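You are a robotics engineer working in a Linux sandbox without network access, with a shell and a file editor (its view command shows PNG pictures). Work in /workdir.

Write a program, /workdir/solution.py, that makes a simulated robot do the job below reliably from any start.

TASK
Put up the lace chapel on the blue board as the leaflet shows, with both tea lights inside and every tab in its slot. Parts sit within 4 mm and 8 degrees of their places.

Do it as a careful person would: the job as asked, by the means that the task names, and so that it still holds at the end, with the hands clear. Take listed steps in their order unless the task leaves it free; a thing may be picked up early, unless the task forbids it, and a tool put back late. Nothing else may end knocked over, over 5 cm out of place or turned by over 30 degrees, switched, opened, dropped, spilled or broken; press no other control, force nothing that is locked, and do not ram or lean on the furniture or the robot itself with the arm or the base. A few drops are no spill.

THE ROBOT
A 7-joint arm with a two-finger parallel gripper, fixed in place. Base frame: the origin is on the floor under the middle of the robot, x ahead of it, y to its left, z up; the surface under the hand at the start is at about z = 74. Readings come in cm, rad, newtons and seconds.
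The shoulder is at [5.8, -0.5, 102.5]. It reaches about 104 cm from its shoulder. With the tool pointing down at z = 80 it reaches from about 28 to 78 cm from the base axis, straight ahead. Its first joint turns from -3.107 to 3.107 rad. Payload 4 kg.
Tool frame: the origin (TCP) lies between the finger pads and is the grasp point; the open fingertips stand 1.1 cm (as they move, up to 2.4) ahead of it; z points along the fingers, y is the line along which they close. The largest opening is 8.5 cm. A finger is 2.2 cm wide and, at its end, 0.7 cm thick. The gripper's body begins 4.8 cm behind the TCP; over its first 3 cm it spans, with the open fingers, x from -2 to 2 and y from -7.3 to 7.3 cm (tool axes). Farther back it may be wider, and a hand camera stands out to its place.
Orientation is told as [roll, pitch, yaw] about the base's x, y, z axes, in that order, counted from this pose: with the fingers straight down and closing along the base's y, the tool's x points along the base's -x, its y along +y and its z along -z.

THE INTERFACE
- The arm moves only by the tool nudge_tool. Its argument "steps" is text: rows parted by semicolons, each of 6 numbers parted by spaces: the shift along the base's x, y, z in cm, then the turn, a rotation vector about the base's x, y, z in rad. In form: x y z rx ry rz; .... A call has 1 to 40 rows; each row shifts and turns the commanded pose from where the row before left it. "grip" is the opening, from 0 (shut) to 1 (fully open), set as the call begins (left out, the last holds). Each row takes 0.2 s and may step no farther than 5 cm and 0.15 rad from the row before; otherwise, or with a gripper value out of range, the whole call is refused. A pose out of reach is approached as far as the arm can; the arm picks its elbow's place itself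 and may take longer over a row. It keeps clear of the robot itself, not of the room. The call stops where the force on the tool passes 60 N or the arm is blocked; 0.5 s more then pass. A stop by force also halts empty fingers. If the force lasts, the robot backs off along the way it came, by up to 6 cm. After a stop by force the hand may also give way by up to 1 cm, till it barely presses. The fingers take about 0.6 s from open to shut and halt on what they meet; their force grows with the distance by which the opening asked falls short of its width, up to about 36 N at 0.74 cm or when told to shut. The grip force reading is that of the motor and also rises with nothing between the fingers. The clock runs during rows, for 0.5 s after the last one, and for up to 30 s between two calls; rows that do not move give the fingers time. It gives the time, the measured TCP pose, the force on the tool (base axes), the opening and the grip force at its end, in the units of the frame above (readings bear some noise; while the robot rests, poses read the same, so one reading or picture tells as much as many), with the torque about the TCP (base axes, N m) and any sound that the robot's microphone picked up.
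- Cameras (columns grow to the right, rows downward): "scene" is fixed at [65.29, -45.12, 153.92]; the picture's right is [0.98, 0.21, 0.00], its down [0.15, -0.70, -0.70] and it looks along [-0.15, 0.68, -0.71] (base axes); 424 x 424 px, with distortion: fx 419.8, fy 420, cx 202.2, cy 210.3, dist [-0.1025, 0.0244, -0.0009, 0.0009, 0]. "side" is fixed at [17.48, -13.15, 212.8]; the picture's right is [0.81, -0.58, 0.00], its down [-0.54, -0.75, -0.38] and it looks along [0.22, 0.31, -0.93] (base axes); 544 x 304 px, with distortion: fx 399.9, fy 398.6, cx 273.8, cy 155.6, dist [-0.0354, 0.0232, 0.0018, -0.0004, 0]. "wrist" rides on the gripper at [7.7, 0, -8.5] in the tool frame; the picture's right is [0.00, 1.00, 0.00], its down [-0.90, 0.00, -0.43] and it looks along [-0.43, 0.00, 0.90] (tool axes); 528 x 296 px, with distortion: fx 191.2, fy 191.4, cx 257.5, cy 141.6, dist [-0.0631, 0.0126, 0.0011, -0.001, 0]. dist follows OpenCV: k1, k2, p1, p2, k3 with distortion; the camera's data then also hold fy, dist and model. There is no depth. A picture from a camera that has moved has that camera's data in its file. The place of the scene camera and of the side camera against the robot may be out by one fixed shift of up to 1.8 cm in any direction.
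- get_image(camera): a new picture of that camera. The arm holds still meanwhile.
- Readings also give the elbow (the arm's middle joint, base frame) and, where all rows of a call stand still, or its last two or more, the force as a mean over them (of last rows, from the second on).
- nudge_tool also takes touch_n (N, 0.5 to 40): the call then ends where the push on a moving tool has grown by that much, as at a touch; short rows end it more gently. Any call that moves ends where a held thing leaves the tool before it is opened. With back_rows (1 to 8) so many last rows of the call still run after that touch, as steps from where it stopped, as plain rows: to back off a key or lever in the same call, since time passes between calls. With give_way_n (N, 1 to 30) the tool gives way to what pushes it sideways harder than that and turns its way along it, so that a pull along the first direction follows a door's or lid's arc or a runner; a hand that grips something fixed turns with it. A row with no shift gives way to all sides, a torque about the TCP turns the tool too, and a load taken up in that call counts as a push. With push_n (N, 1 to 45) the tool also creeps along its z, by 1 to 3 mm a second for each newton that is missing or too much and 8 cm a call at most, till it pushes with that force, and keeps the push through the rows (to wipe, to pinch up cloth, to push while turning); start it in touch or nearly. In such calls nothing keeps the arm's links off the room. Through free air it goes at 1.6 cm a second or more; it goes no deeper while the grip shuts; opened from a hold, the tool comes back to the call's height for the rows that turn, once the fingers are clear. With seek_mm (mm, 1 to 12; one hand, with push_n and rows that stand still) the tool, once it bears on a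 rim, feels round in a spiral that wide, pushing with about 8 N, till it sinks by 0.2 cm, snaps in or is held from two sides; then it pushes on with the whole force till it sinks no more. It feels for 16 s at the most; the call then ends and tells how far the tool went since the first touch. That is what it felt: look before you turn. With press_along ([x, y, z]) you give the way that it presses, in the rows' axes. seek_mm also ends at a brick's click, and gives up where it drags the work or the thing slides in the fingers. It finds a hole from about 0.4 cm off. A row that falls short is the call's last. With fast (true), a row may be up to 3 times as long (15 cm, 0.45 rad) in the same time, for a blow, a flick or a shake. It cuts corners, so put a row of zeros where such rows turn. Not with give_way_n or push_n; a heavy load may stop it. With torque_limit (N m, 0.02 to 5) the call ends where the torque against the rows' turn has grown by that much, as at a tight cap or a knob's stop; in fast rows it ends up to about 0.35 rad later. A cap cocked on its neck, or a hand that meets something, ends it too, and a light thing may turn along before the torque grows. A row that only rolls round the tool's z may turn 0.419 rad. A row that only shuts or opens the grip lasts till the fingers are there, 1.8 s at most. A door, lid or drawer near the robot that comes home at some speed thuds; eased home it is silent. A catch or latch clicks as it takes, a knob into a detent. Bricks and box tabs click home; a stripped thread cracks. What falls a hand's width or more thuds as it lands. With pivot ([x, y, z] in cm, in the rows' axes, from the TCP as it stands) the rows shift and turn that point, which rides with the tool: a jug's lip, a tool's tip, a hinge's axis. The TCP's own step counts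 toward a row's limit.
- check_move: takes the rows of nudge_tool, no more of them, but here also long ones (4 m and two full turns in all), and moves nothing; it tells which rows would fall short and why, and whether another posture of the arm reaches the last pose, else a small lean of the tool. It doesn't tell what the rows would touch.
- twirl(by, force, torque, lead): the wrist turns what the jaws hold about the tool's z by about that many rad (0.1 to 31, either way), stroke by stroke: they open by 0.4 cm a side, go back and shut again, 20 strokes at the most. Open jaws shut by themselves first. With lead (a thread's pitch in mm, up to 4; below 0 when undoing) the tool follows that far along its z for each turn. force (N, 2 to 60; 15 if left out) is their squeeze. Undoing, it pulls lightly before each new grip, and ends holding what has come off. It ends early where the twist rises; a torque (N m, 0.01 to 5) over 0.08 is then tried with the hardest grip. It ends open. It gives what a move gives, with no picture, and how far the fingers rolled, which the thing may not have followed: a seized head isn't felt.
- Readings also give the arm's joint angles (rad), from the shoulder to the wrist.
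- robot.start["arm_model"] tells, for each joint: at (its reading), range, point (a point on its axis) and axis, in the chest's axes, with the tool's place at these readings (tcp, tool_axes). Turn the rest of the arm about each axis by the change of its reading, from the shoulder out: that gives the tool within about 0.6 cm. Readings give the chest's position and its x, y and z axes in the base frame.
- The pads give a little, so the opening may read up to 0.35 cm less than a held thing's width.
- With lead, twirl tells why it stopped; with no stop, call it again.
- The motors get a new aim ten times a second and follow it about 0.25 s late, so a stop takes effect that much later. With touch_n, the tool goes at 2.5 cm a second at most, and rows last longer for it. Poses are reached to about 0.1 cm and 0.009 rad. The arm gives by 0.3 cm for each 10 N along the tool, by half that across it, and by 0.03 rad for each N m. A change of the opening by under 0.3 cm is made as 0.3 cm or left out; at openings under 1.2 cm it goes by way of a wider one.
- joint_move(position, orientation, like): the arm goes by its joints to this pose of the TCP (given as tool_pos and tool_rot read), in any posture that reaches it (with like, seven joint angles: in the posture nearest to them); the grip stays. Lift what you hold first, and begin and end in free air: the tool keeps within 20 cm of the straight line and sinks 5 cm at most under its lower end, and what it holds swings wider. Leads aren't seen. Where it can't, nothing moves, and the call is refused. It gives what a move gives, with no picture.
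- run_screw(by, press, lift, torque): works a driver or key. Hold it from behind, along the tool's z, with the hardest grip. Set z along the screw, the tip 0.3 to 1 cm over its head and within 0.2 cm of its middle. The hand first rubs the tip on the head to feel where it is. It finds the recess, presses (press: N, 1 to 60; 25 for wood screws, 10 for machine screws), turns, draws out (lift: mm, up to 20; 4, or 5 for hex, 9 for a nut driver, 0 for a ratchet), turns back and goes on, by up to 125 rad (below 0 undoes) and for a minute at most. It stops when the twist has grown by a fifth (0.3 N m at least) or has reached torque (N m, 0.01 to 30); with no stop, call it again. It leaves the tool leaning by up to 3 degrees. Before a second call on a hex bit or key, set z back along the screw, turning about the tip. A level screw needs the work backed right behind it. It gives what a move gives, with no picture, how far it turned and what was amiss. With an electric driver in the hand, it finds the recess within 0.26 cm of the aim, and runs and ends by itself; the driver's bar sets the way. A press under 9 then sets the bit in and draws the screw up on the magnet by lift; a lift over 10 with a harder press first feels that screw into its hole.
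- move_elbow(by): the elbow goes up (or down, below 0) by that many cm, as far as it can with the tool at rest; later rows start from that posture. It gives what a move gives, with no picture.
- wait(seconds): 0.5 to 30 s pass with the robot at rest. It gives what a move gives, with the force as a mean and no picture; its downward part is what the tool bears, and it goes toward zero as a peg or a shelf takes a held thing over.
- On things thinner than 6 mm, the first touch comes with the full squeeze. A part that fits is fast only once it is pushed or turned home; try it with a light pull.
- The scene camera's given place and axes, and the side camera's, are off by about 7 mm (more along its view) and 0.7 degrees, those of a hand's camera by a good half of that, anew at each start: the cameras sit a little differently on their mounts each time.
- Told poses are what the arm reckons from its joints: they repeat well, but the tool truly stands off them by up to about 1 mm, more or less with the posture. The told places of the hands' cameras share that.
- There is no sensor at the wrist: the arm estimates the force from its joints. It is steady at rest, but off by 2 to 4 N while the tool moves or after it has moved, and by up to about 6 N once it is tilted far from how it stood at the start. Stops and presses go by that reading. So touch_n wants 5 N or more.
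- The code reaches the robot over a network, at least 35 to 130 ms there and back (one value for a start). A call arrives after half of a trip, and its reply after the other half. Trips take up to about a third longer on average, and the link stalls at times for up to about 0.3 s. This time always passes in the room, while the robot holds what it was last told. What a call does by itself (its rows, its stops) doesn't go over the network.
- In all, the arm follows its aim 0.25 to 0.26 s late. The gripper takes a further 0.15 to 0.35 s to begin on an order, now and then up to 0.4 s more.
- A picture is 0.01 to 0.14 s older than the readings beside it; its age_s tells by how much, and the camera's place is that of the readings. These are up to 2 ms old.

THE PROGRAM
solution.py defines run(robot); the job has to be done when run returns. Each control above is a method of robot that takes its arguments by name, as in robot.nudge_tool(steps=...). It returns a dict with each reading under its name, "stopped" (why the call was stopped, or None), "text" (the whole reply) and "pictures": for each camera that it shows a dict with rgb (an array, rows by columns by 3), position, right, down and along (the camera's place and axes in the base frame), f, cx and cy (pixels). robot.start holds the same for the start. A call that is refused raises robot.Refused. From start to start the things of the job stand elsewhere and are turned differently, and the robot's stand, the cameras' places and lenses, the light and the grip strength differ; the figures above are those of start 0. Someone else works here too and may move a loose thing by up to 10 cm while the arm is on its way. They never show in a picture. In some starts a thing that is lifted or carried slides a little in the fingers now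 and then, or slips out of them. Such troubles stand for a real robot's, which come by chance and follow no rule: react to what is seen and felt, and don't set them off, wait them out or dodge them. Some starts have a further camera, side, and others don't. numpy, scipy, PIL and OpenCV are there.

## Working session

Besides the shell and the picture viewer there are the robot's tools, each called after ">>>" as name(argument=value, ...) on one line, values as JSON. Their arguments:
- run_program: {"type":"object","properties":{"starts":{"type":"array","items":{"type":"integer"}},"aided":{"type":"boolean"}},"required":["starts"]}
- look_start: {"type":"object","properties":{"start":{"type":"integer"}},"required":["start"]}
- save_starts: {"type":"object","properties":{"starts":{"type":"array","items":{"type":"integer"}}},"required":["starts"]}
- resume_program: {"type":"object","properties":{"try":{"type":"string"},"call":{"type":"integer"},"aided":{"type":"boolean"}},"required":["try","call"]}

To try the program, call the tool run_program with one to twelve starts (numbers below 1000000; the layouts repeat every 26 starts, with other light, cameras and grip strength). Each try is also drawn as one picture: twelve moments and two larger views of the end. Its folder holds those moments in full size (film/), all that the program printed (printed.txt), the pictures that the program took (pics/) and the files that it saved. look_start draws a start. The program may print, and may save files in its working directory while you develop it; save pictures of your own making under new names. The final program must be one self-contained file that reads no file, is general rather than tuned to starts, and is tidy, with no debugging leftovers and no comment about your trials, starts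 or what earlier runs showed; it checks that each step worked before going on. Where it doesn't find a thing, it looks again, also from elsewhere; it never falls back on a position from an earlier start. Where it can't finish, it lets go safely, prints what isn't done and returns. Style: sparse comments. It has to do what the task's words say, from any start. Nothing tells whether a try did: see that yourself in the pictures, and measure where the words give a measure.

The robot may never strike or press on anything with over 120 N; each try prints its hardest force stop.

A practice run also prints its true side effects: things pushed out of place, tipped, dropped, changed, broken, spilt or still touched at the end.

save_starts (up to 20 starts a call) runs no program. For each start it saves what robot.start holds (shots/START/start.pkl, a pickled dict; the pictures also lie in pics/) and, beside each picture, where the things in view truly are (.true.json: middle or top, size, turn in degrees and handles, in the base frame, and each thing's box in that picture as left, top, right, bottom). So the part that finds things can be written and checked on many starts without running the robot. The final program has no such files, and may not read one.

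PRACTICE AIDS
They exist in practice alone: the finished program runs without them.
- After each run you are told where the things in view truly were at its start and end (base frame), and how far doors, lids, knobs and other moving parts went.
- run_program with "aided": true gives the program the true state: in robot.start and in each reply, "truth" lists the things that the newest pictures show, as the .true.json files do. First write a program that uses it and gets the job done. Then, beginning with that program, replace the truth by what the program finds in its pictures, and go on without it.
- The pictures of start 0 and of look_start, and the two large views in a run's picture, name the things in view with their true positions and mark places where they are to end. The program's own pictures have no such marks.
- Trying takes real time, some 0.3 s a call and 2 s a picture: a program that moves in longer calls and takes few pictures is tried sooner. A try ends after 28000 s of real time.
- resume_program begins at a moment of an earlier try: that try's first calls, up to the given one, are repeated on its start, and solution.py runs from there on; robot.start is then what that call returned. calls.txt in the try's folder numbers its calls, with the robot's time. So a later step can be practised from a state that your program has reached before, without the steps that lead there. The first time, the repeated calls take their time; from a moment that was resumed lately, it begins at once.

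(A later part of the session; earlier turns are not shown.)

View /workdir/v/a.png

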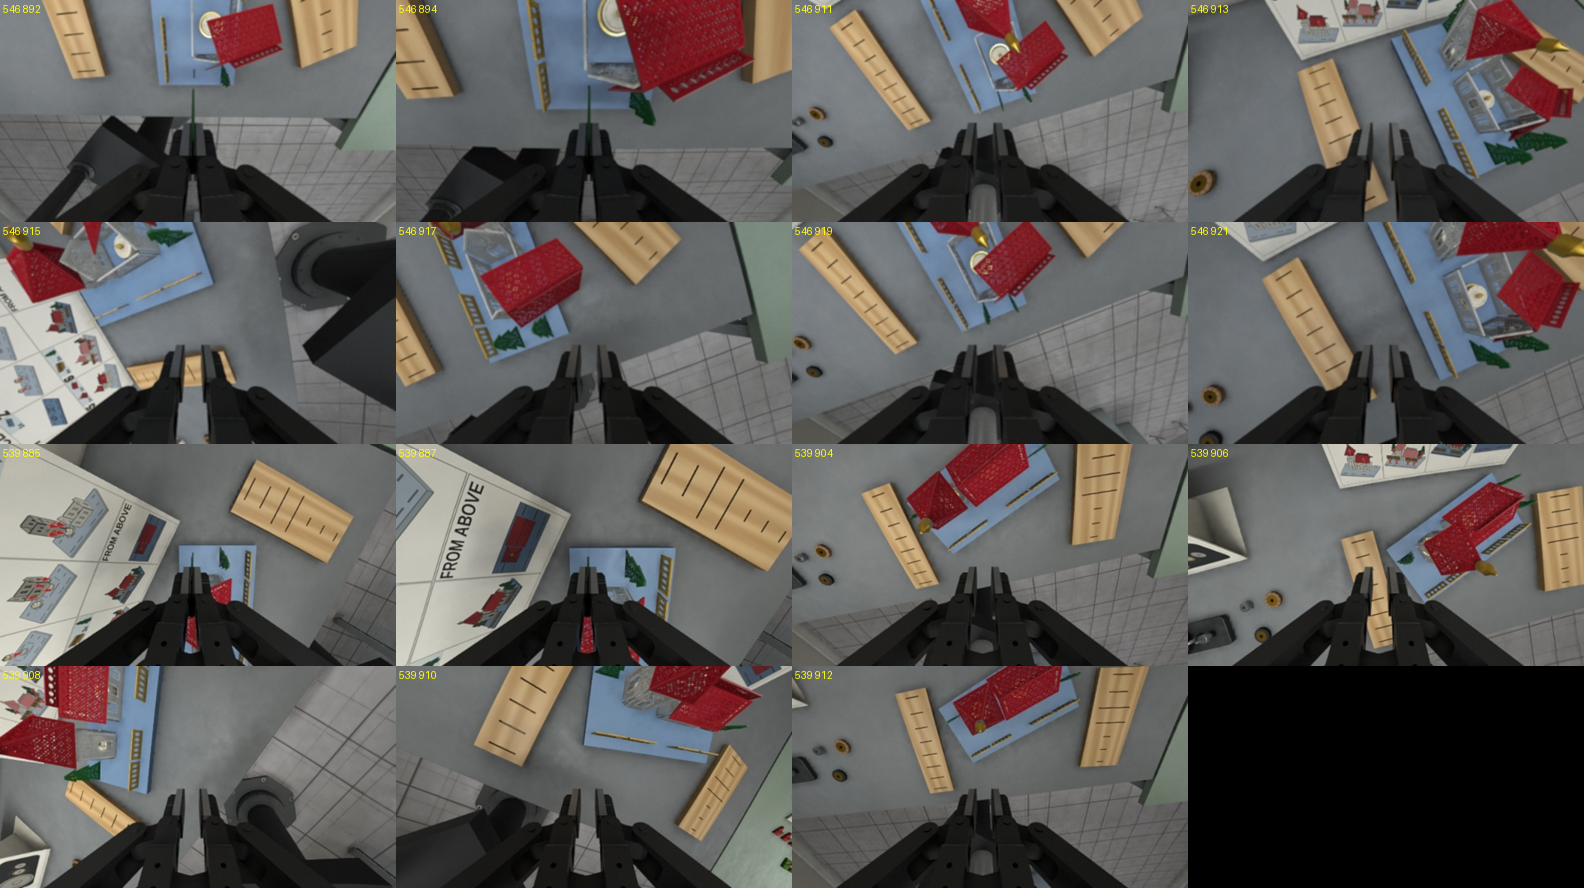

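```bash
cd /workdir && ls && wc src/*.py && cat src/40_job.py
```

```text
T5.pkl
ba.py
bm.py
body.py
cc.py
ck.pkl
ck.py
ck2.py
cs.py
d2.sh
dd.py
dev.py
dry.py
e1.py
e2.py
e3.py
e4.py
e5.py
ed.py
ev.py
fin.py
fm.py
found.pkl
fp.py
fq.py
fq2.py
fq3.py
fs.py
fv.py
gw.py
keep
lg.py
lib.py
mem.py
mk.py
mo.py
mont.py
nd.py
o1.txt
o2.txt
oor.py
pg.py
pics
pr.py
prof.py
pv.py
r564.py
r564b.py
rs.py
runs
shots
sl.py
sm.py
solution.py
sq.py
src
src_bak1
src_bak2
src_bak3
src_bak4
src_bak5
src_bak6
src_bak7
ss.py
start0
sur.py
sv.py
sy.py
t1.py
t10.py
t11.py
t12.py
t13.py
t14.py
t15.py
t2.py
t3.py
t4.py
t5.py
t6.py
t7.py
t8.py
t9.py
tl.py
tl2.py
tr.py
v
wb.py
wb2.py
x
xlib.py
   382   2325  15850 src/10_model.py
   297   2063  15704 src/20_vision.py
   232   1679  13221 src/25_fallen.py
    79    439   4011 src/30_arm.py
   886   6268  49648 src/40_job.py
    37    191   1929 src/85_debug.py
    18    113    906 src/90_wrap.py
  1931  13078 101269 total


# ---------------------------------------------------------------- choosing grasps

# The tool's pose in the held part's frame, the widths shut and open, how far the hand comes and goes along its
# fingers, a cost, and where the hand stands as it shuts, if the part only then swings into that pose.
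Grip = namedtuple('Grip', 'pose width opening run cost onset', defaults=(0, 0, np.eye(4)))
SCOOP_LEANS = (0, 0.45, -0.45)
# Where the fingertips hold a sloping side from its lower edge, and how far that side is off the upright.
EAVES = {'roof': ((0, 3.3, 1.65), PI / 4), 'spire': ((0, 2.85, 1.55), 0.46)}
# Tilts in which a part can be let go on the table, each with the cost of ending there; roof and spire fall upright.
TABLE_RESTS = {'tea light': [(0, 2), (PI / 2, np.inf)], 'spire': [(0, 2), (0.4, 5), (1.87, np.inf)],
               'roof': [(0, 2), (1.15, 8)]}


def jaw(kind):
    """A part's width between the pads, and the opening that goes round it."""
    return {'tea light': (3.55, 5.2), 'spire': (1.45, 3.2)}.get(kind, (THICK, 1.3))


def closing(kind, width):
    """The openings to ask for in turn; a hard or sudden squeeze spoils a tea light, or a panel held by its edges."""
    tender = kind == 'tea light' or kind in PANELS and width > THICK
    return [width + 0.3, width - 0.02, width - 0.35] if tender else [0]


def symmetries(kind):
    count = {'tea light': 16, 'spire': 4}.get(kind, 2)
    return np.array([turn(2 * PI * i / count * Z) for i in range(count)])


@lru_cache(None)
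def grasps(kind):
    """Tool poses in a part's frame, and a cost for each."""
    poses, costs = [], []
    for lean in np.radians([*np.arange(-45, 46, 7.5), -3.5, 3.5]):
        dip = 1.1 * abs(np.sin(lean))
        if kind == 'tea light':
            tips = [(-np.sin(lean), 0.55 + dip, 0, 0)]
        elif kind == 'spire':
            tips = [(-0.8 * np.sin(lean), 6.9 + 0.4 * dip, yaw, 0) for yaw in np.arange(0.5, 4) * PI / 8]
        elif kind == 'roof':
            tips = [(-np.sin(lean), 5.05 + dip, 0, 0)]
        else:
            offsets = {'long wall': (0, 1.5, 3), 'fence': (0, 0.8, 1.6), 'fir': (0, 0.5, 1)}.get(kind, (0, 1))
            depths = {min(depth, HEIGHT[kind] - TAB - 0.45 - dip) for depth in (3.9, 3.2, 2.5, 1.8)}
            tips = [(x - 0.46 * depth * np.sin(lean), HEIGHT[kind] - depth, 0,
                     0.6 * abs(x) + 1.5 * (max(depths) - depth))
                    for x in {sign * x for x in offsets for sign in (1, -1)} for depth in depths]
        for x, z, yaw, cost in tips:
            G = turn(yaw * Z) @ shift([x, 0, z]) @ turn(lean * Y) @ DOWN @ shift(-tip_length(jaw(kind)[0]) * Z)
            inside = carry(inv(G), cloud(kind))
            if (inside[:, 2] > -3.5 - np.clip(abs(inside[:, 0]) - 2.5, 0, 4)).all():
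                poses.append(G)
                costs.append(cost + 2 * abs(lean) + 2 * lean ** 2)
    return np.array(poses), np.array(costs)


def crowding(room):
    return 2 * np.maximum(0, 1.2 - room) ** 2 + 60 * np.maximum(0, 0.4 - room)


class Access:
    """What it costs to have the hand at one place in each grasp, depending on which neighbours stand there."""

    def __init__(self, spot, fixed, changing):
        self.poses = spot.pose @ symmetries(spot.kind)[:, None] @ grasps(spot.kind)[0]
        self.shape, poses = self.poses.shape[:2], self.poses.reshape(-1, 4, 4)
        corners = np.array([(10.2, 0, -9, 1), (8.5, 0, -14.4, 1), (-6.5, 0, -8.4, 1)])
        self.base = (20 * np.maximum(0, np.maximum(strain(poses), strain(raised(poses, 5))))
                     + 0.3 * np.maximum(0, strain(raised(poses, 15))) + awkwardness(poses)
                     + 10 * np.maximum(0, TABLE + DECK + 1.5 - (poses[:, 2] @ corners.T).min(1)))
        usable = self.base < self.base.min() + 40

        def room(thing):
            points = carry(thing.pose, cloud(thing.kind))
            points = points[norm((points - spot.pose[:3, 3])[:, :2], axis=1) < 25]
            if thing.kind == 'spire':
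                points = np.concatenate([points - d * Z for d in range(0, 9)])
            distances = np.zeros(len(poses))
            distances[usable] = clearance(poses[usable], jaw(spot.kind)[1], points)
            return distances - (thing.kind == 'leaflet')

        self.room = np.min([room(thing) for thing in fixed if thing is not spot.root], 0)
        self.rooms = {thing: room(thing) for thing in changing if thing is not spot}
        self.costs = lru_cache(None)(self.costs)

    def costs(self, present):
        room = np.min([self.room] + [self.rooms[thing] for thing in present if thing in self.rooms], 0)
        return (self.base + crowding(room)).reshape(self.shape)


def plan(parts, seats, fixed):
    """The next transfer in the easiest order for a step: the part, the grip, its seat and its turn there."""
    picks = {part: Access(part, fixed, parts) for part in parts}
    puts = {seat: Access(seat, fixed + parts, seats) for seat in seats}

    @lru_cache(None)
    def best(left, filled):
        options = []
        for part, seat in product(parts, seats):
            if part in left and seat not in filled and part.kind == seat.kind:
                pick, put = picks[part].costs(left), puts[seat].costs(filled)
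                total = pick.min(0) + put.min(0) + grasps(part.kind)[1]
                g = total.argmin()
                i = pick[:, g].argmin()
                alike = puts[seat].poses[:, g, :, 0] @ picks[part].poses[i, g, :, 0] * (part.kind == 'tea light')
                first, second = symmetries(part.kind)[[i, (put[:, g] - alike).argmin()]]
                grip = Grip(first @ grasps(part.kind)[0][g], *jaw(part.kind), cost=total[g])
                neighbours = sum(norm(other.pose[:3, 3] - part.pose[:3, 3]) < 4 for other in [*left, *fixed]
                                 if other.kind in PANELS) - 1
                options.append((total[g] + 2 * (neighbours > 1) + best(left - {part}, filled | {seat})[0],
                                part, grip, seat, second @ first.T))
        return min(options, key=itemgetter(0), default=(0,))

    trace('plan cost %.1f' % best(frozenset(parts), frozenset())[0])
    return best(frozenset(parts), frozenset())[1:]


def pinches(kind):
    """Grips across a panel's edges, from every side, to several depths, and also a little askew."""
    pad = np.array(list(product(np.linspace(-1.1, 1.1, 45), [0], np.linspace(-2.2, 0, 45))))
    styles = [(0.2, 0), (0.4, 0), (0.7, 0), (1.1, 0), (0.2, 0.22), (0.2, -0.22)]
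    for (width, spot), angle, (depth, skew) in product(PINCHES[kind], np.radians(np.arange(9, 360, 18)), styles):
        frame = shift([spot, 0, HEIGHT[kind] / 2]) @ turn(PI / 2 * Y) if kind == 'long wall' else shift(spot * Z)
        R = turn(angle * X) @ turn(PI / 2 * Z) @ DOWN
        levels = pad @ R[1, :3] * np.sign(R[1, 2])
        contact = pad[abs(levels.max() - levels - depth - abs(skew) * width / 2 + 0.07) < 0.08].mean(0)
        G = frame @ turn(skew * Z) @ shift(0.07 * np.sign(R[1, 2]) * Y) @ R @ shift(-tip_length(width) * Z - contact)
        if clearance(G, width + 1.4, cloud(kind))[0] > 0.3 and abs(R[1, 2]) > 3 * abs(skew):
            yield Grip(G, width, width + 1.4, 5, 4 + 0.4 * norm(frame[:3, 3] - middle(kind)) + 15 * abs(skew)
                       + (2.7 - 1.5 * R[1, 2] ** 2) / depth + 20 * (kind == 'fir' and spot == TAB))


def scoops(kind):
    """Grips by the faces with the fingers aslant to them, one finger reaching under the panel's end."""
    tip = tip_length(THICK)
    for lean, depth, slant in product(SCOOP_LEANS, (1.1, 1.7), (-0.62, -0.35, 0.35, 0.62)):
        reach = outline(kind) @ turn(lean * Y)[:3, 2]
        end = outline(kind)[reach > reach.max() - 0.01].mean(0)
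        edge, aside = (tip - depth) * Z, depth * np.tan(slant) / 2 + 0.15 * np.sign(slant)
        yield Grip(shift(end) @ turn(lean * Y) @ DOWN @ shift(-edge), THICK, 2.5, 5, 11 - 3 * depth + 4 * abs(slant),
                   shift(edge) @ turn(slant * X) @ shift(aside * Y - edge))


@lru_cache(None)
def rescue_grips(kind):
    """Grips for a part in any attitude."""
    width, opening = jaw(kind)
    tip, usual = shift(tip_length(width) * Z), list(zip(*grasps(kind)))
    if kind in PANELS:
        half = np.array(PANELS[kind])
        for side, lean, z, depth in product((1, -1), (0.78, 1), np.arange(2.6, HEIGHT[kind] - 0.8), (1.2, 2)):
            x = np.interp(z + 0.5, half[:, 1], half[:, 0]) - depth
            usual.append((shift([side * x, 0, z]) @ turn(side * lean * Y) @ DOWN @ inv(tip), 9 - 1.5 * depth))
        for side in (1, -1):
            usual.append((shift([side * max(0, half[-1, 0] - 0.7), 0, HEIGHT[kind] - 2]) @ DOWN @ inv(tip), 7))
    else:
        usual += [(G @ tip @ turn(lean * Y) @ inv(tip) @ shift(-0.6 * Z), cost + 3)
                  for G, cost in usual for lean in (-0.2, 0.2) if G[2, 2] > -0.8]
        if kind == 'tea light':
            usual += [(shift(1.8 * Z) @ DOWN @ G, cost) for G, cost in usual]
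        elif kind == 'spire':
            usual += [(shift(7.8 * Z) @ turn(lean * Y) @ DOWN @ shift([x, 0, depth]) @ inv(tip), 8 - 3 * depth)
                      for lean, x, depth in product((0.95, 1.2, 1.45, 1.7), (0, 0.5), (0.5, 0.8))]
    grips = [Grip(G, width, opening, 5, cost) for G, cost in usual]
    if kind in EAVES:
        spot, slope = EAVES[kind]
        grips += [Grip(shift(spot) @ turn(slope * X) @ turn(lean * Y) @ shift(-tip_length(THICK) * Z), THICK, 1.3, 5, 6)
                  for lean in (0, 0.5, -0.5)]
    return grips + [*scoops(kind), *pinches(kind)] if kind in PANELS else grips


def effort(poses, width, opening, things):
    """What it costs to take or leave a part at each of these poses, coming and going along the fingers."""
    stages = [poses @ shift(-d * Z) for d in (0, 2.5, 5)]
    stages += [raised(stages[-1], 5), raised(poses, 3)]
    tilt = np.arccos(np.clip(-poses[:, 2, 2], -1, 1))
    plates = [thing for thing in things if thing.kind in PLATES]
    floor = np.min([headroom(poses, size, plates) for size in (width, opening)], 0)
    costs = (20 * np.max([strain(stage).clip(0) for stage in stages], 0) + awkwardness(poses)
             + 2 * tilt ** 2 + 100 * (tilt > 1.25) - 300 * floor.clip(None, 0))
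    usable = costs < 60
    points = clouds([thing for thing in things if thing.kind not in PLATES])
    points = points[norm(points - poses[:, :3, 3].mean(0), axis=1) < 14 + 2.5 * (points[:, 2] - TABLE)]
    costs[usable] += crowding(np.min([clearance(stage[usable], opening, points) for stage in stages]
                                     + [clearance(poses[usable], width, points)], 0))
    return np.where(usable, costs, 1000)


def efforts(kind, T, grips, things, taking):
    """The effort for a part at one pose, for each of its turns and each grip."""
    blocks = []
    for (width, opening), group in groupby(grips, itemgetter(1, 2)):
        tools = T @ symmetries(kind)[:, None] @ [grip.pose @ grip.onset if taking else grip.pose for grip in group]
        opening = opening if taking else loosened(width, opening)
        blocks.append(effort(tools.reshape(-1, 4, 4), width, opening, things).reshape(tools.shape[:2]))
    return np.concatenate(blocks, 1)


def loosened(width, opening):
    return 1.3 if width == THICK else opening


def overhangs(kind, things):
    """Places on the decks where a panel can lie with its end over the edge, ready to be scooped."""
    tree, grips, options = KDTree(clouds([thing for thing in things if thing.kind not in PLATES])), [*scoops(kind)], []
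    for plate, side, lean in product([thing for thing in things if thing.kind in PLATES], range(4), SCOOP_LEANS):
        out, half = np.roll(PLATES[plate.kind], side)
        lying = turn(PI / 2 * Z) @ turn(PI / 2 * X) @ turn(-lean * Y) @ shift(-middle(kind))
        inset = max(0.6, carry(lying, outline(kind))[:, 0].max() - 2.6)
        for along in np.linspace(2.5 - half, half - 2.5, int(half)):
            spot = turn(side * PI / 2 * Z) @ shift([out - inset, along, DECK + THICK / 2])
            place = Thing('deck', spot @ lying, plate)
            if tree.query(carry(place.pose, cloud(kind)))[0].min() > 1:
                cost = (efforts(kind, place.pose, grips, things, True) + [grip.cost for grip in grips]).min()
                options.append((cost - 0.3 * min(8, tree.query(carry(place.pose, middle(kind)))[0]), place))
    chosen = []
    for cost, place in sorted(options, key=itemgetter(0)):
        if cost < 60 and all(apart(kind, place.pose, other.pose) > 5 for other in chosen):
            chosen.append(place)
    return chosen[:10]


def shunning(poses, tried):
    return sum(8 * (norm(poses - T, axis=(-2, -1)) < 1.2) for T in tried)


def plan_rescue(part, rests, things, shunned):
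    """The first transfer in the easiest chain that takes a part to a seat of its own, by way of other resting places.
    Each rest is a place and what it costs to end there; the shunned tool poses have been tried."""
    kind, turns, grips = part.kind, symmetries(part.kind), rescue_grips(part.kind)
    own = np.array([grip.cost for grip in grips])
    loose = np.array([grip.width != THICK for grip in grips]) * (1000 if kind == 'fir' else 30)
    tools = part.pose @ turns[:, None] @ [grip.pose for grip in grips]
    start = efforts(kind, part.pose, grips, things, True) + own + shunning(tools, shunned)
    leave = np.array([efforts(kind, raised(place.pose, 0.9 * (place.kind == 'deck')), grips, things, False)
                      + loose * (place.kind in PANELS) for place, _ in rests])
    values = np.array([value for _, value in rests], float)
    onward = (leave.min(1) + values[:, None]).min(0) + own
    for r in np.flatnonzero(np.isinf(values)):
        values[r] = 6 + (efforts(kind, rests[r][0].pose, grips, things, True) + onward).min()
    total = start.min(0) + leave.min(1) + values[:, None]
    r, g = np.unravel_index(total.argmin(), total.shape)
    trace('RESCUE cost %.1f = pick %.1f (own %.1f) put %.1f then %.1f' % (total[r, g], start[:, g].min(), own[g], leave[r, :, g].min(), values[r]), 'w', grips[g][1:3], 'at', grips[g].pose[:3, 3].round(1), 'dir', grips[g].pose[:3, 2].round(2), 'to', rests[r][0].kind, rests[r][0].root.kind)
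< truncated lines 346-707 >
..., part.pose)[:3] + 1.5 * Z) @ way[-1]]
            arm.follow(way, pace=0.6, free=False)
        trace('gripped', arm.opening, gap(way[-1], arm.pose).round(3), arm.force, 'q', arm.angles)
        least = max(openings[-1] + 0.1, 0.7 * grip.width - 0.1)
        if not least < arm.opening < 1.08 * grip.width + 0.15:
            arm.grip(grip.opening)
            arm.follow(way[:1], pace=1.5)
            raise Trouble(f'the fingers did not get the {part.kind}')
        if part.kind in ('roof', 'spire') and not grip.run:
            self.sight(part, [arm.look()])
        slack = gap(np.eye(4), inv(arm.pose) @ part.pose @ grip.pose @ grip.onset) * (not scooped)
        self.hold = moved(np.eye(4), slack * (1 if part.kind == 'spire' else [1, 0, 1, 0, 1, 0])) @ inv(grip.pose)
        self.held, self.grip, arm.least_opening = part, grip, least
        self.things.remove(part)
        arm.follow([raised(arm.aim, 2.5)], pace=0.6, free=False)
        hook(self)

    def lower(self, goal, point, free, beyond):
        """Lowers the held part till it bears, with care from `free` over the goal on; gives the height that is left."""
        arm = self.arm
        if arm.follow([raised(goal, free)], pace=0.3, touch=5):
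            arm.follow([raised(arm.aim, 0.4)])
        return arm.press(goal, point, beyond)

    def insert(self, seat, twist):
        """Puts the held panel's tab into a slot, feeling round for it if need be; tells whether it surely went home."""
        arm, plate = self.arm, seat.base

        def tool(along=0.0, across=0.0, height=0.0):
            return seat.pose @ shift([along, across, height]) @ twist @ inv(self.hold)

        foot, spots, felt = (self.hold @ inv(twist))[:3, 3], offsets(self.grip), []
        aside, slid = 0.35 + abs(np.array(spots)[:, 1]).max(), 0
        self.descend(self.reach(plate, inv(plate.pose) @ tool(0, 0, TAB), 5), 4)
        self.sight(plate, [arm.look()], seat.local[:3, 3])
        arm.follow([tool(0, 0, TAB + 4)])
        left = self.lower(tool(), foot, TAB + 0.45, 0.35)
        trace('TRY', seat.kind, 0, 0, 'left %.2f' % left)
        while left > 0.7:
            if not spots:
                raise Trouble(f'the {seat.kind} does not go into its slot')
            if len(felt) % 6 == 0:
                # The deck beside the slot tells how far the panel has slid in the fingers.
                arm.follow([raised(arm.aim, TAB + 0.7)], pace=0.5, free=False)
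                self.sight(plate, [arm.look()], seat.local[:3, 3])
                arm.follow([tool(0, aside, left + TAB + 0.4)])
                excess = arm.press(tool(0, aside, TAB), foot, 1.0)
                trace('SLID %.2f' % excess)
                self.hold, slid = inv(tool(0, 0, excess)) @ seat.pose @ twist, slid + excess
            along, across = spots.pop(0)
            arm.follow([raised(arm.aim, tool(0, 0, TAB + 0.3)[2, 3] - arm.aim[2, 3])], pace=0.5, free=False)
            arm.follow([tool(along, across, TAB + 0.45)], free=False)
            left = arm.press(tool(along, across), foot)
            felt.append((left, across))
            trace('TRY', seat.kind, round(along, 2), round(across, 2), 'left %.2f' % left)
            if len(felt) == 5 and slid > 0.2:
                # A panel that slides may also turn, which takes its tab along the slot.
                spots = [(side * far, min(felt)[1]) for far in np.arange(0.2, 0.9, 0.12) for side in (1, -1)] + spots
        return left < 0.25 or not felt

    def set_down(self, place, twist):
        arm, plate = self.arm, place.base
        if plate:
            self.descend(self.reach(plate, place.local @ twist @ inv(self.hold), 6), 3)
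            self.sight(plate, [arm.look()], place.local[:3, 3])
        else:
            self.descend(self.go_over(place.pose @ twist @ inv(self.hold), 6), 3)
        goal = place.pose @ twist @ inv(self.hold)
        arm.follow([raised(goal, 3)])
        self.lower(goal, self.hold[:3, 3], *((1.3, 0.2) if self.held.kind in PANELS else (0.7, 1.5)))
        trace('SET', place.kind, 'left %.2f' % (arm.pose[2, 3] - goal[2, 3]))

    def let_go(self, pose):
        """Opens the fingers and draws them clear; the part is taken to be at this pose."""
        arm, part, grip = self.arm, self.held, self.grip
        part.base, part.local, self.held, arm.least_opening = None, pose, None, 0
        self.things.append(part)
        with suppress(Trouble):
            arm.follow([raised(arm.aim, max(0, arm.pose[2, 3] - arm.aim[2, 3]))], free=False)
        with suppress(Trouble):
            arm.grip(loosened(grip.width, grip.opening))
            if part.kind == 'roof' and 0.2 < pose[2, 2] < 0.6:
                # The loose fingers tip a roof that stands on one eave over its balance.
                arm.follow([shift(-2.5 * pose[:3, 2]) @ arm.aim], pace=0.5, free=False)
            clear = arm.aim @ shift(-grip.run * Z)
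            arm.follow(column(clear, clear[2, 3] + 6 - grip.run), pace=1.5)

    def put(self, place, twist):
        """Takes the held part to a place; it counts as seated there once that has been felt or seen."""
        part = self.held
        sure = (self.insert if place.kind in PANELS else self.set_down)(place, twist)
        self.let_go(place.pose @ twist)
        if self.grip.run:
            return
        if part.kind not in PANELS:
            views = [self.arm.look()]
            self.sight(self.board, views, place.local[:3, 3])
            sure = self.sight(part, views)
        part.astray = not (sure and self.settle(part))

    def settle(self, part):
        """Notes the seat that a part is in, if any; tells whether it stands as the usual grasps expect it."""
        kind, T = part.kind, part.pose
        for seat in free_seats(self.things, [kind]):
            twist, error = seat_error(seat, T)
            if norm(error[:3]) < 2: trace('CHECK', kind, error[:3].round(2), np.degrees(error[3:]).round(1))
            if (norm(error.reshape(2, 3), axis=1) < ((0.22, 0.05) if kind in PANELS else (0.3, 0.09))).all():
                part.base, part.local = seat, twist if kind in PANELS else inv(seat.pose) @ T
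                return True
        if kind in PANELS or T[2, 2] < 0.95 or abs(T[2, 3] - TABLE) > 0.3:
            return False
        part.local = flat(*T[:2, 3], np.arctan2(T[1, 0], T[0, 0]), TABLE)
        return True

    def search_for(self, part):
        """Finds a part anew, however it may lie; a faint sighting counts once other views bear it out."""
        kind, views, sightings = part.kind, [], []
        part.base, part.local = None, part.pose
        others = [thing for thing in self.things if thing is not part]
        start = centre = carry(part.pose, middle(kind))
        for distance, stations in zip((26, 31, 23, 28, 34), OVERVIEWS * 3):
            views = views[-8:] + self.look_at(centre, 8, distance) or self.look_round(stations)
            for thing in others:
                if not thing.base and thing.kind in (*PLATES, 'roof', 'spire') and away(thing.pose, shift(centre)) < 25:
                    self.sight(thing, views, support=5)
            keep(self, part, views, centre, [part.pose] + sightings)
            score, T = find_fallen(views, self.first_views, kind, others, centre, 18, [part.pose] + sightings)
            trace('FOUND %.2f' % score, repr((kind, T.round(3).tolist())))
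            if score > 1.1 or score > 0.7 and any(apart(kind, T, other) < 1 for other in sightings):
                part.local = grounded(kind, T, others)
                if norm((carry(T, middle(kind)) - centre)[:2]) < 8:
                    return
            elif score <= 0.7:
                T, views = find_fallen(self.look_round(stations), self.first_views, kind, others, start, 50)[1], []
            sightings += [T] * bool(views)
            centre = carry(T, middle(kind))
        raise Lost(f'the {kind} is not to be found')

    def bare_spot(self):
        """The roomiest place on the table that is in easy reach."""
        grid = np.array([(x, y, TABLE) for x in range(0, 90, 2) for y in range(-80, 80, 2)])
        room = np.minimum(KDTree(clouds(self.things)[:, :2]).query(grid[:, :2])[0], -outside(self.area, grid[:, :2]))
        ease = room.clip(None, 9) - 0.15 * abs(norm((grid - SHOULDER)[:, :2], axis=1) - 50)
        return shift(grid[ease.argmax()])

    def rests(self, kind, things):
        """Where a part can be left, each place with the cost of ending there."""
        rests = [(seat, 0 if seat.base is self.board else 4) for seat in free_seats(self.things, [kind])]
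        if kind in PANELS:
            return rests + [(place, np.inf) for place in overhangs(kind, things)]
        spot = self.bare_spot()
        for tilt, value in TABLE_RESTS[kind]:
            T = raised(turn(tilt * X), -carry(turn(tilt * X), cloud(kind))[:, 2].min())
            rests += [(Thing('table', spot @ turn(yaw * Z) @ T), value) for yaw in np.arange(8) * PI / 4]
        return rests

    def slide(self, part, stroke):
        arm = self.arm
        self.descend(self.go_over(stroke[0], 5, 0), 3)
        if lies_flat(part):
            height = self.lower(stroke[0], tip_length(0) * Z, 0.8, 0.5)
            if height < 1:
                arm.follow([raised(T, height - 0.15) for T in stroke], pace=0.5, touch=12, free=False)
        elif not arm.follow(stroke[:1], touch=6) or away(stroke[0], arm.pose) < 0.3:
            arm.follow(stroke[1:], touch=6)
        trace('slid', gap(stroke[-1], arm.pose).round(2), arm.force)
        arm.follow(column(arm.aim, arm.aim[2, 3] + 5), pace=1.5)

    def rescue(self, part, shunned, limit):
        """Takes a stray part one move nearer to a seat, unless that costs more than the limit."""
        self.search_for(part)
        part.astray = not self.settle(part)
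        if not part.astray:
            return True
        save(self)
        others = [thing for thing in self.things if thing is not part]
        grip, place, twist = plan_rescue(part, self.rests(part.kind, others), others, shunned)
        cost, *stroke = plan_slide(part, others, self.area, shunned) if grip.cost > 50 else [np.inf]
        if min(grip.cost, cost + 25) > limit:
            return False
        if cost + 25 < grip.cost:
            trace('PUSH', cost, lies_flat(part), gap(stroke[0], stroke[-1]).round(2), stroke[0][:3, 2].round(2))
            shunned.append(stroke[-1])
            self.slide(part, stroke)
            return True
        shunned.append(part.pose @ grip.pose)
        goal = part.pose @ grip.pose @ grip.onset
        way = [goal @ shift(-grip.run * Z), goal]
        self.descend(self.go_over(way[0], 3, grip.opening), 0)
        self.seize(part, grip, way)
        snap(self.arm, 'lifted')
        self.put(place, twist)
        return True

    def give_up_load(self, dropped):
        """Empties the hand after a mishap: a part that is still held goes back to where it was taken."""
        arm, part = self.arm, self.held
        if not dropped:
            with suppress(Trouble):
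                goal = part.pose @ inv(self.hold)
                self.descend(self.go_over(goal, 6), 4)
                self.lower(goal, self.hold[:3, 3], TAB + 0.45, 0.35)
        T = arm.pose @ self.hold
        self.let_go(raised(T, min(0, TABLE + DECK - carry(T, hull(part.kind))[:, 2].min())))

    def transfer(self, parts, limit):
        """Takes one of the parts from where it stands ready to the board, unless that costs more than the limit
        or would hem in a stray part."""
        litter = clouds([thing for thing in self.things if thing.astray])
        seats = [seat for seat in free_seats(self.things, {part.kind for part in parts})
                 if seat.base is self.board and (norm((litter - seat.pose[:3, 3])[:, :2], axis=1) > 7).all()]
        if not seats:
            return False
        part, grip, seat, twist = plan(parts, seats, [thing for thing in self.things if thing not in parts])
        trace('==', part.kind, xyt(part.pose), 'to', xyt(seat.local), 'grasp', grip.pose[:3, 3].round(1), 'lean %.0f cost %.1f' % (np.degrees(np.arccos(min(1, -grip.pose[2, 2]))), grip.cost))
        if grip.cost > limit:
            return False
        self.pick(part, grip)
        self.put(seat, twist)
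        return True

    def complete(self, kinds):
        """Does one step of the leaflet: stray parts first, easy moves before cramped ones."""
        shunned, mishaps = [], 0
        for _ in range(50):
            strays = [thing for thing in self.things if thing.astray]
            ready = [thing for thing in self.things
                     if thing.kind in kinds and thing.root is not self.board and not thing.astray]
            if not strays and not ready:
                return
            save(self)
            try:
                if not any(any(self.rescue(part, shunned, limit) for part in strays)
                           or ready and self.transfer(ready, limit - 25 if strays else np.inf) for limit in (60, 150)):
                    break
            except Trouble as trouble:
                trace('TROUBLE', trouble, xyt(self.arm.pose), self.arm.pose[2, 3])
                if self.held:
                    self.give_up_load(isinstance(trouble, Dropped))
                mishaps += 3 if isinstance(trouble, Lost) else 1
                if mishaps >= 12:
                    raise
        raise Trouble(f'the hand cannot get the {(strays + ready)[0].kind} to its place')

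    def review(self):
        """Looks whether the roof and the spire, which only rest on the walls, are still in their places."""
        views = self.look_at(carry(self.board.pose, 7 * Z), 4, 30)
        self.sight(self.board, views)
        for part in [thing for thing in self.things if thing.kind in ('roof', 'spire')]:
            seen = self.sight(part, views)
            part.base, part.local = None, part.pose
            part.astray = not (seen and self.settle(part))

    def build(self):
        for kinds in STEPS:
            self.complete(kinds)
        self.review()
        self.complete(HEIGHT)

    def finish(self):
        """Empties the hand, takes it clear and tells what is not done."""
        with suppress(Trouble, self.arm.robot.Refused):
            if self.held:
                self.give_up_load(False)
            self.arm.follow(column(self.arm.aim, TABLE + 34))
        snap(self.arm, 'end')
        done = [thing.kind for thing in self.things if thing.root is self.board and not thing.astray]
        left = Counter(kind for kind, *_ in SEATS['board']) - Counter(done)
        missing = ', '.join(f'{count} x {kind}' for kind, count in left.items())
        print(f'Not in place: {missing}' if missing else 'The chapel is up.')


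def run(robot):
    job = Job(robot)
    try:
        job.survey()
        job.build()
    except (Trouble, robot.Refused) as trouble:
        print('Stopped:', trouble)
    job.finish()
```

```bash
cd /workdir && cat src/30_arm.py
```

```text
# ---------------------------------------------------------------- moving

class Arm:
    def __init__(self, robot):
        self.robot, self.mount, self.least_opening = robot, np.eye(4), 0
        self.take(robot.start)
        self.aim = self.pose

    def take(self, reply):
        self.pose = shift(reply['tool_pos']) @ turn(Rotation.from_euler('xyz', reply['tool_rot']).as_rotvec()) @ DOWN
        self.force, self.opening = np.array(reply['force'], float), reply['grip_width']
        self.angles = np.array(reply['joint angles'])

    def look(self):
        return View(self.robot.get_image(camera='wrist')['pictures']['wrist'], self.opening, self.mount)

    def unwind(self, T):
        """Goes to a pose by the joints, so that the elbow ends up."""
        orientation = Rotation.from_matrix((T @ DOWN)[:3, :3]).as_euler('xyz')
        self.take(self.robot.joint_move(position=T[:3, 3].tolist(), orientation=orientation.tolist(),
                                        like=np.insert(joints(T)[0], 2, 0).tolist()))
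        self.aim = self.pose

    def lift_elbow(self):
        if abs(self.angles[2]) > 0.5:
            self.take(self.robot.move_elbow(by=30))
            self.aim = self.pose

    def follow(self, path, pace=4.5, opening=None, touch=None, free=True):
        """Moves through the poses, by at most `pace` a row; tells whether a touch ended the move."""
        rows = []
        for A, B in zip([self.aim] + path, path):
            step = gap(A, B)
            count = max(1, int(np.ceil(max(norm(step[:3]) / pace, norm(step[3:]) / 0.14))))
            rows += [step / count] * count
        options = {} if opening is None else {'grip': opening / 8.5}
        if touch:
            options['touch_n'] = touch
        for chunk in np.array_split(rows, (len(rows) + 39) // 40):
            steps = '; '.join(' '.join(f'{v:.5f}' for v in row) for row in chunk)
            reply = self.robot.nudge_tool(steps=steps, **options)
            self.take(reply)
            self.aim, reason = reduce(moved, chunk, self.aim), reply['stopped']
            if 'out of reach' in reply['text'] and away(self.aim, self.pose) > (2.5 if free and not touch else 0.3):
                reason = reason or 'a pose was out of reach'
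            if self.least_opening and self.opening < self.least_opening:
                reason = 'the part left the tool'
            if reason:
                self.aim = self.pose
                if 'left the tool' in reason and not self.least_opening:
                    return self.follow(path, pace, opening, touch, free)
                if 'as was asked' in reason:
                    return True
                raise (Dropped if 'left the tool' in reason else Trouble)(reason.split(';')[0])
        error = gap(path[-1], self.pose)
        self.aim = moved(path[-1], error * (0 if not free else 1 if norm(error[:3]) > 0.5 else 0.2))
        return False

    def grip(self, opening):
        self.follow([self.aim] * 3, opening=opening, free=False)

    def steer(self, goal, point):
        """The aim that brings a point of the tool over its place at `goal`, allowing for the arm's present error."""
        error = carry(self.aim, point) - carry(self.pose, point)
        return shift(np.clip(error, -0.12, 0.12) * [0.8, 0.8, 0]) @ goal

    def press(self, goal, point, beyond=0.35):
        """Sinks in small steps till something bears the tool; gives the height that is left over the goal."""
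        rest, height = self.force[2], self.aim[2, 3] - goal[2, 3]
        while height > -beyond:
            height -= 0.2
            self.follow([self.steer(raised(goal, height), point)], free=False)
            lag, push = self.pose[2, 3] - self.aim[2, 3], self.force[2] - rest
            trace('   h %.2f lag %.2f push %.1f err' % (height, lag, push), np.round(carry(self.pose, point) - carry(goal, point), 2)[:2])
            if push > 8 or (push > 3 and lag > 0.2) or lag > 0.35:
                break
        return self.pose[2, 3] - goal[2, 3]
```

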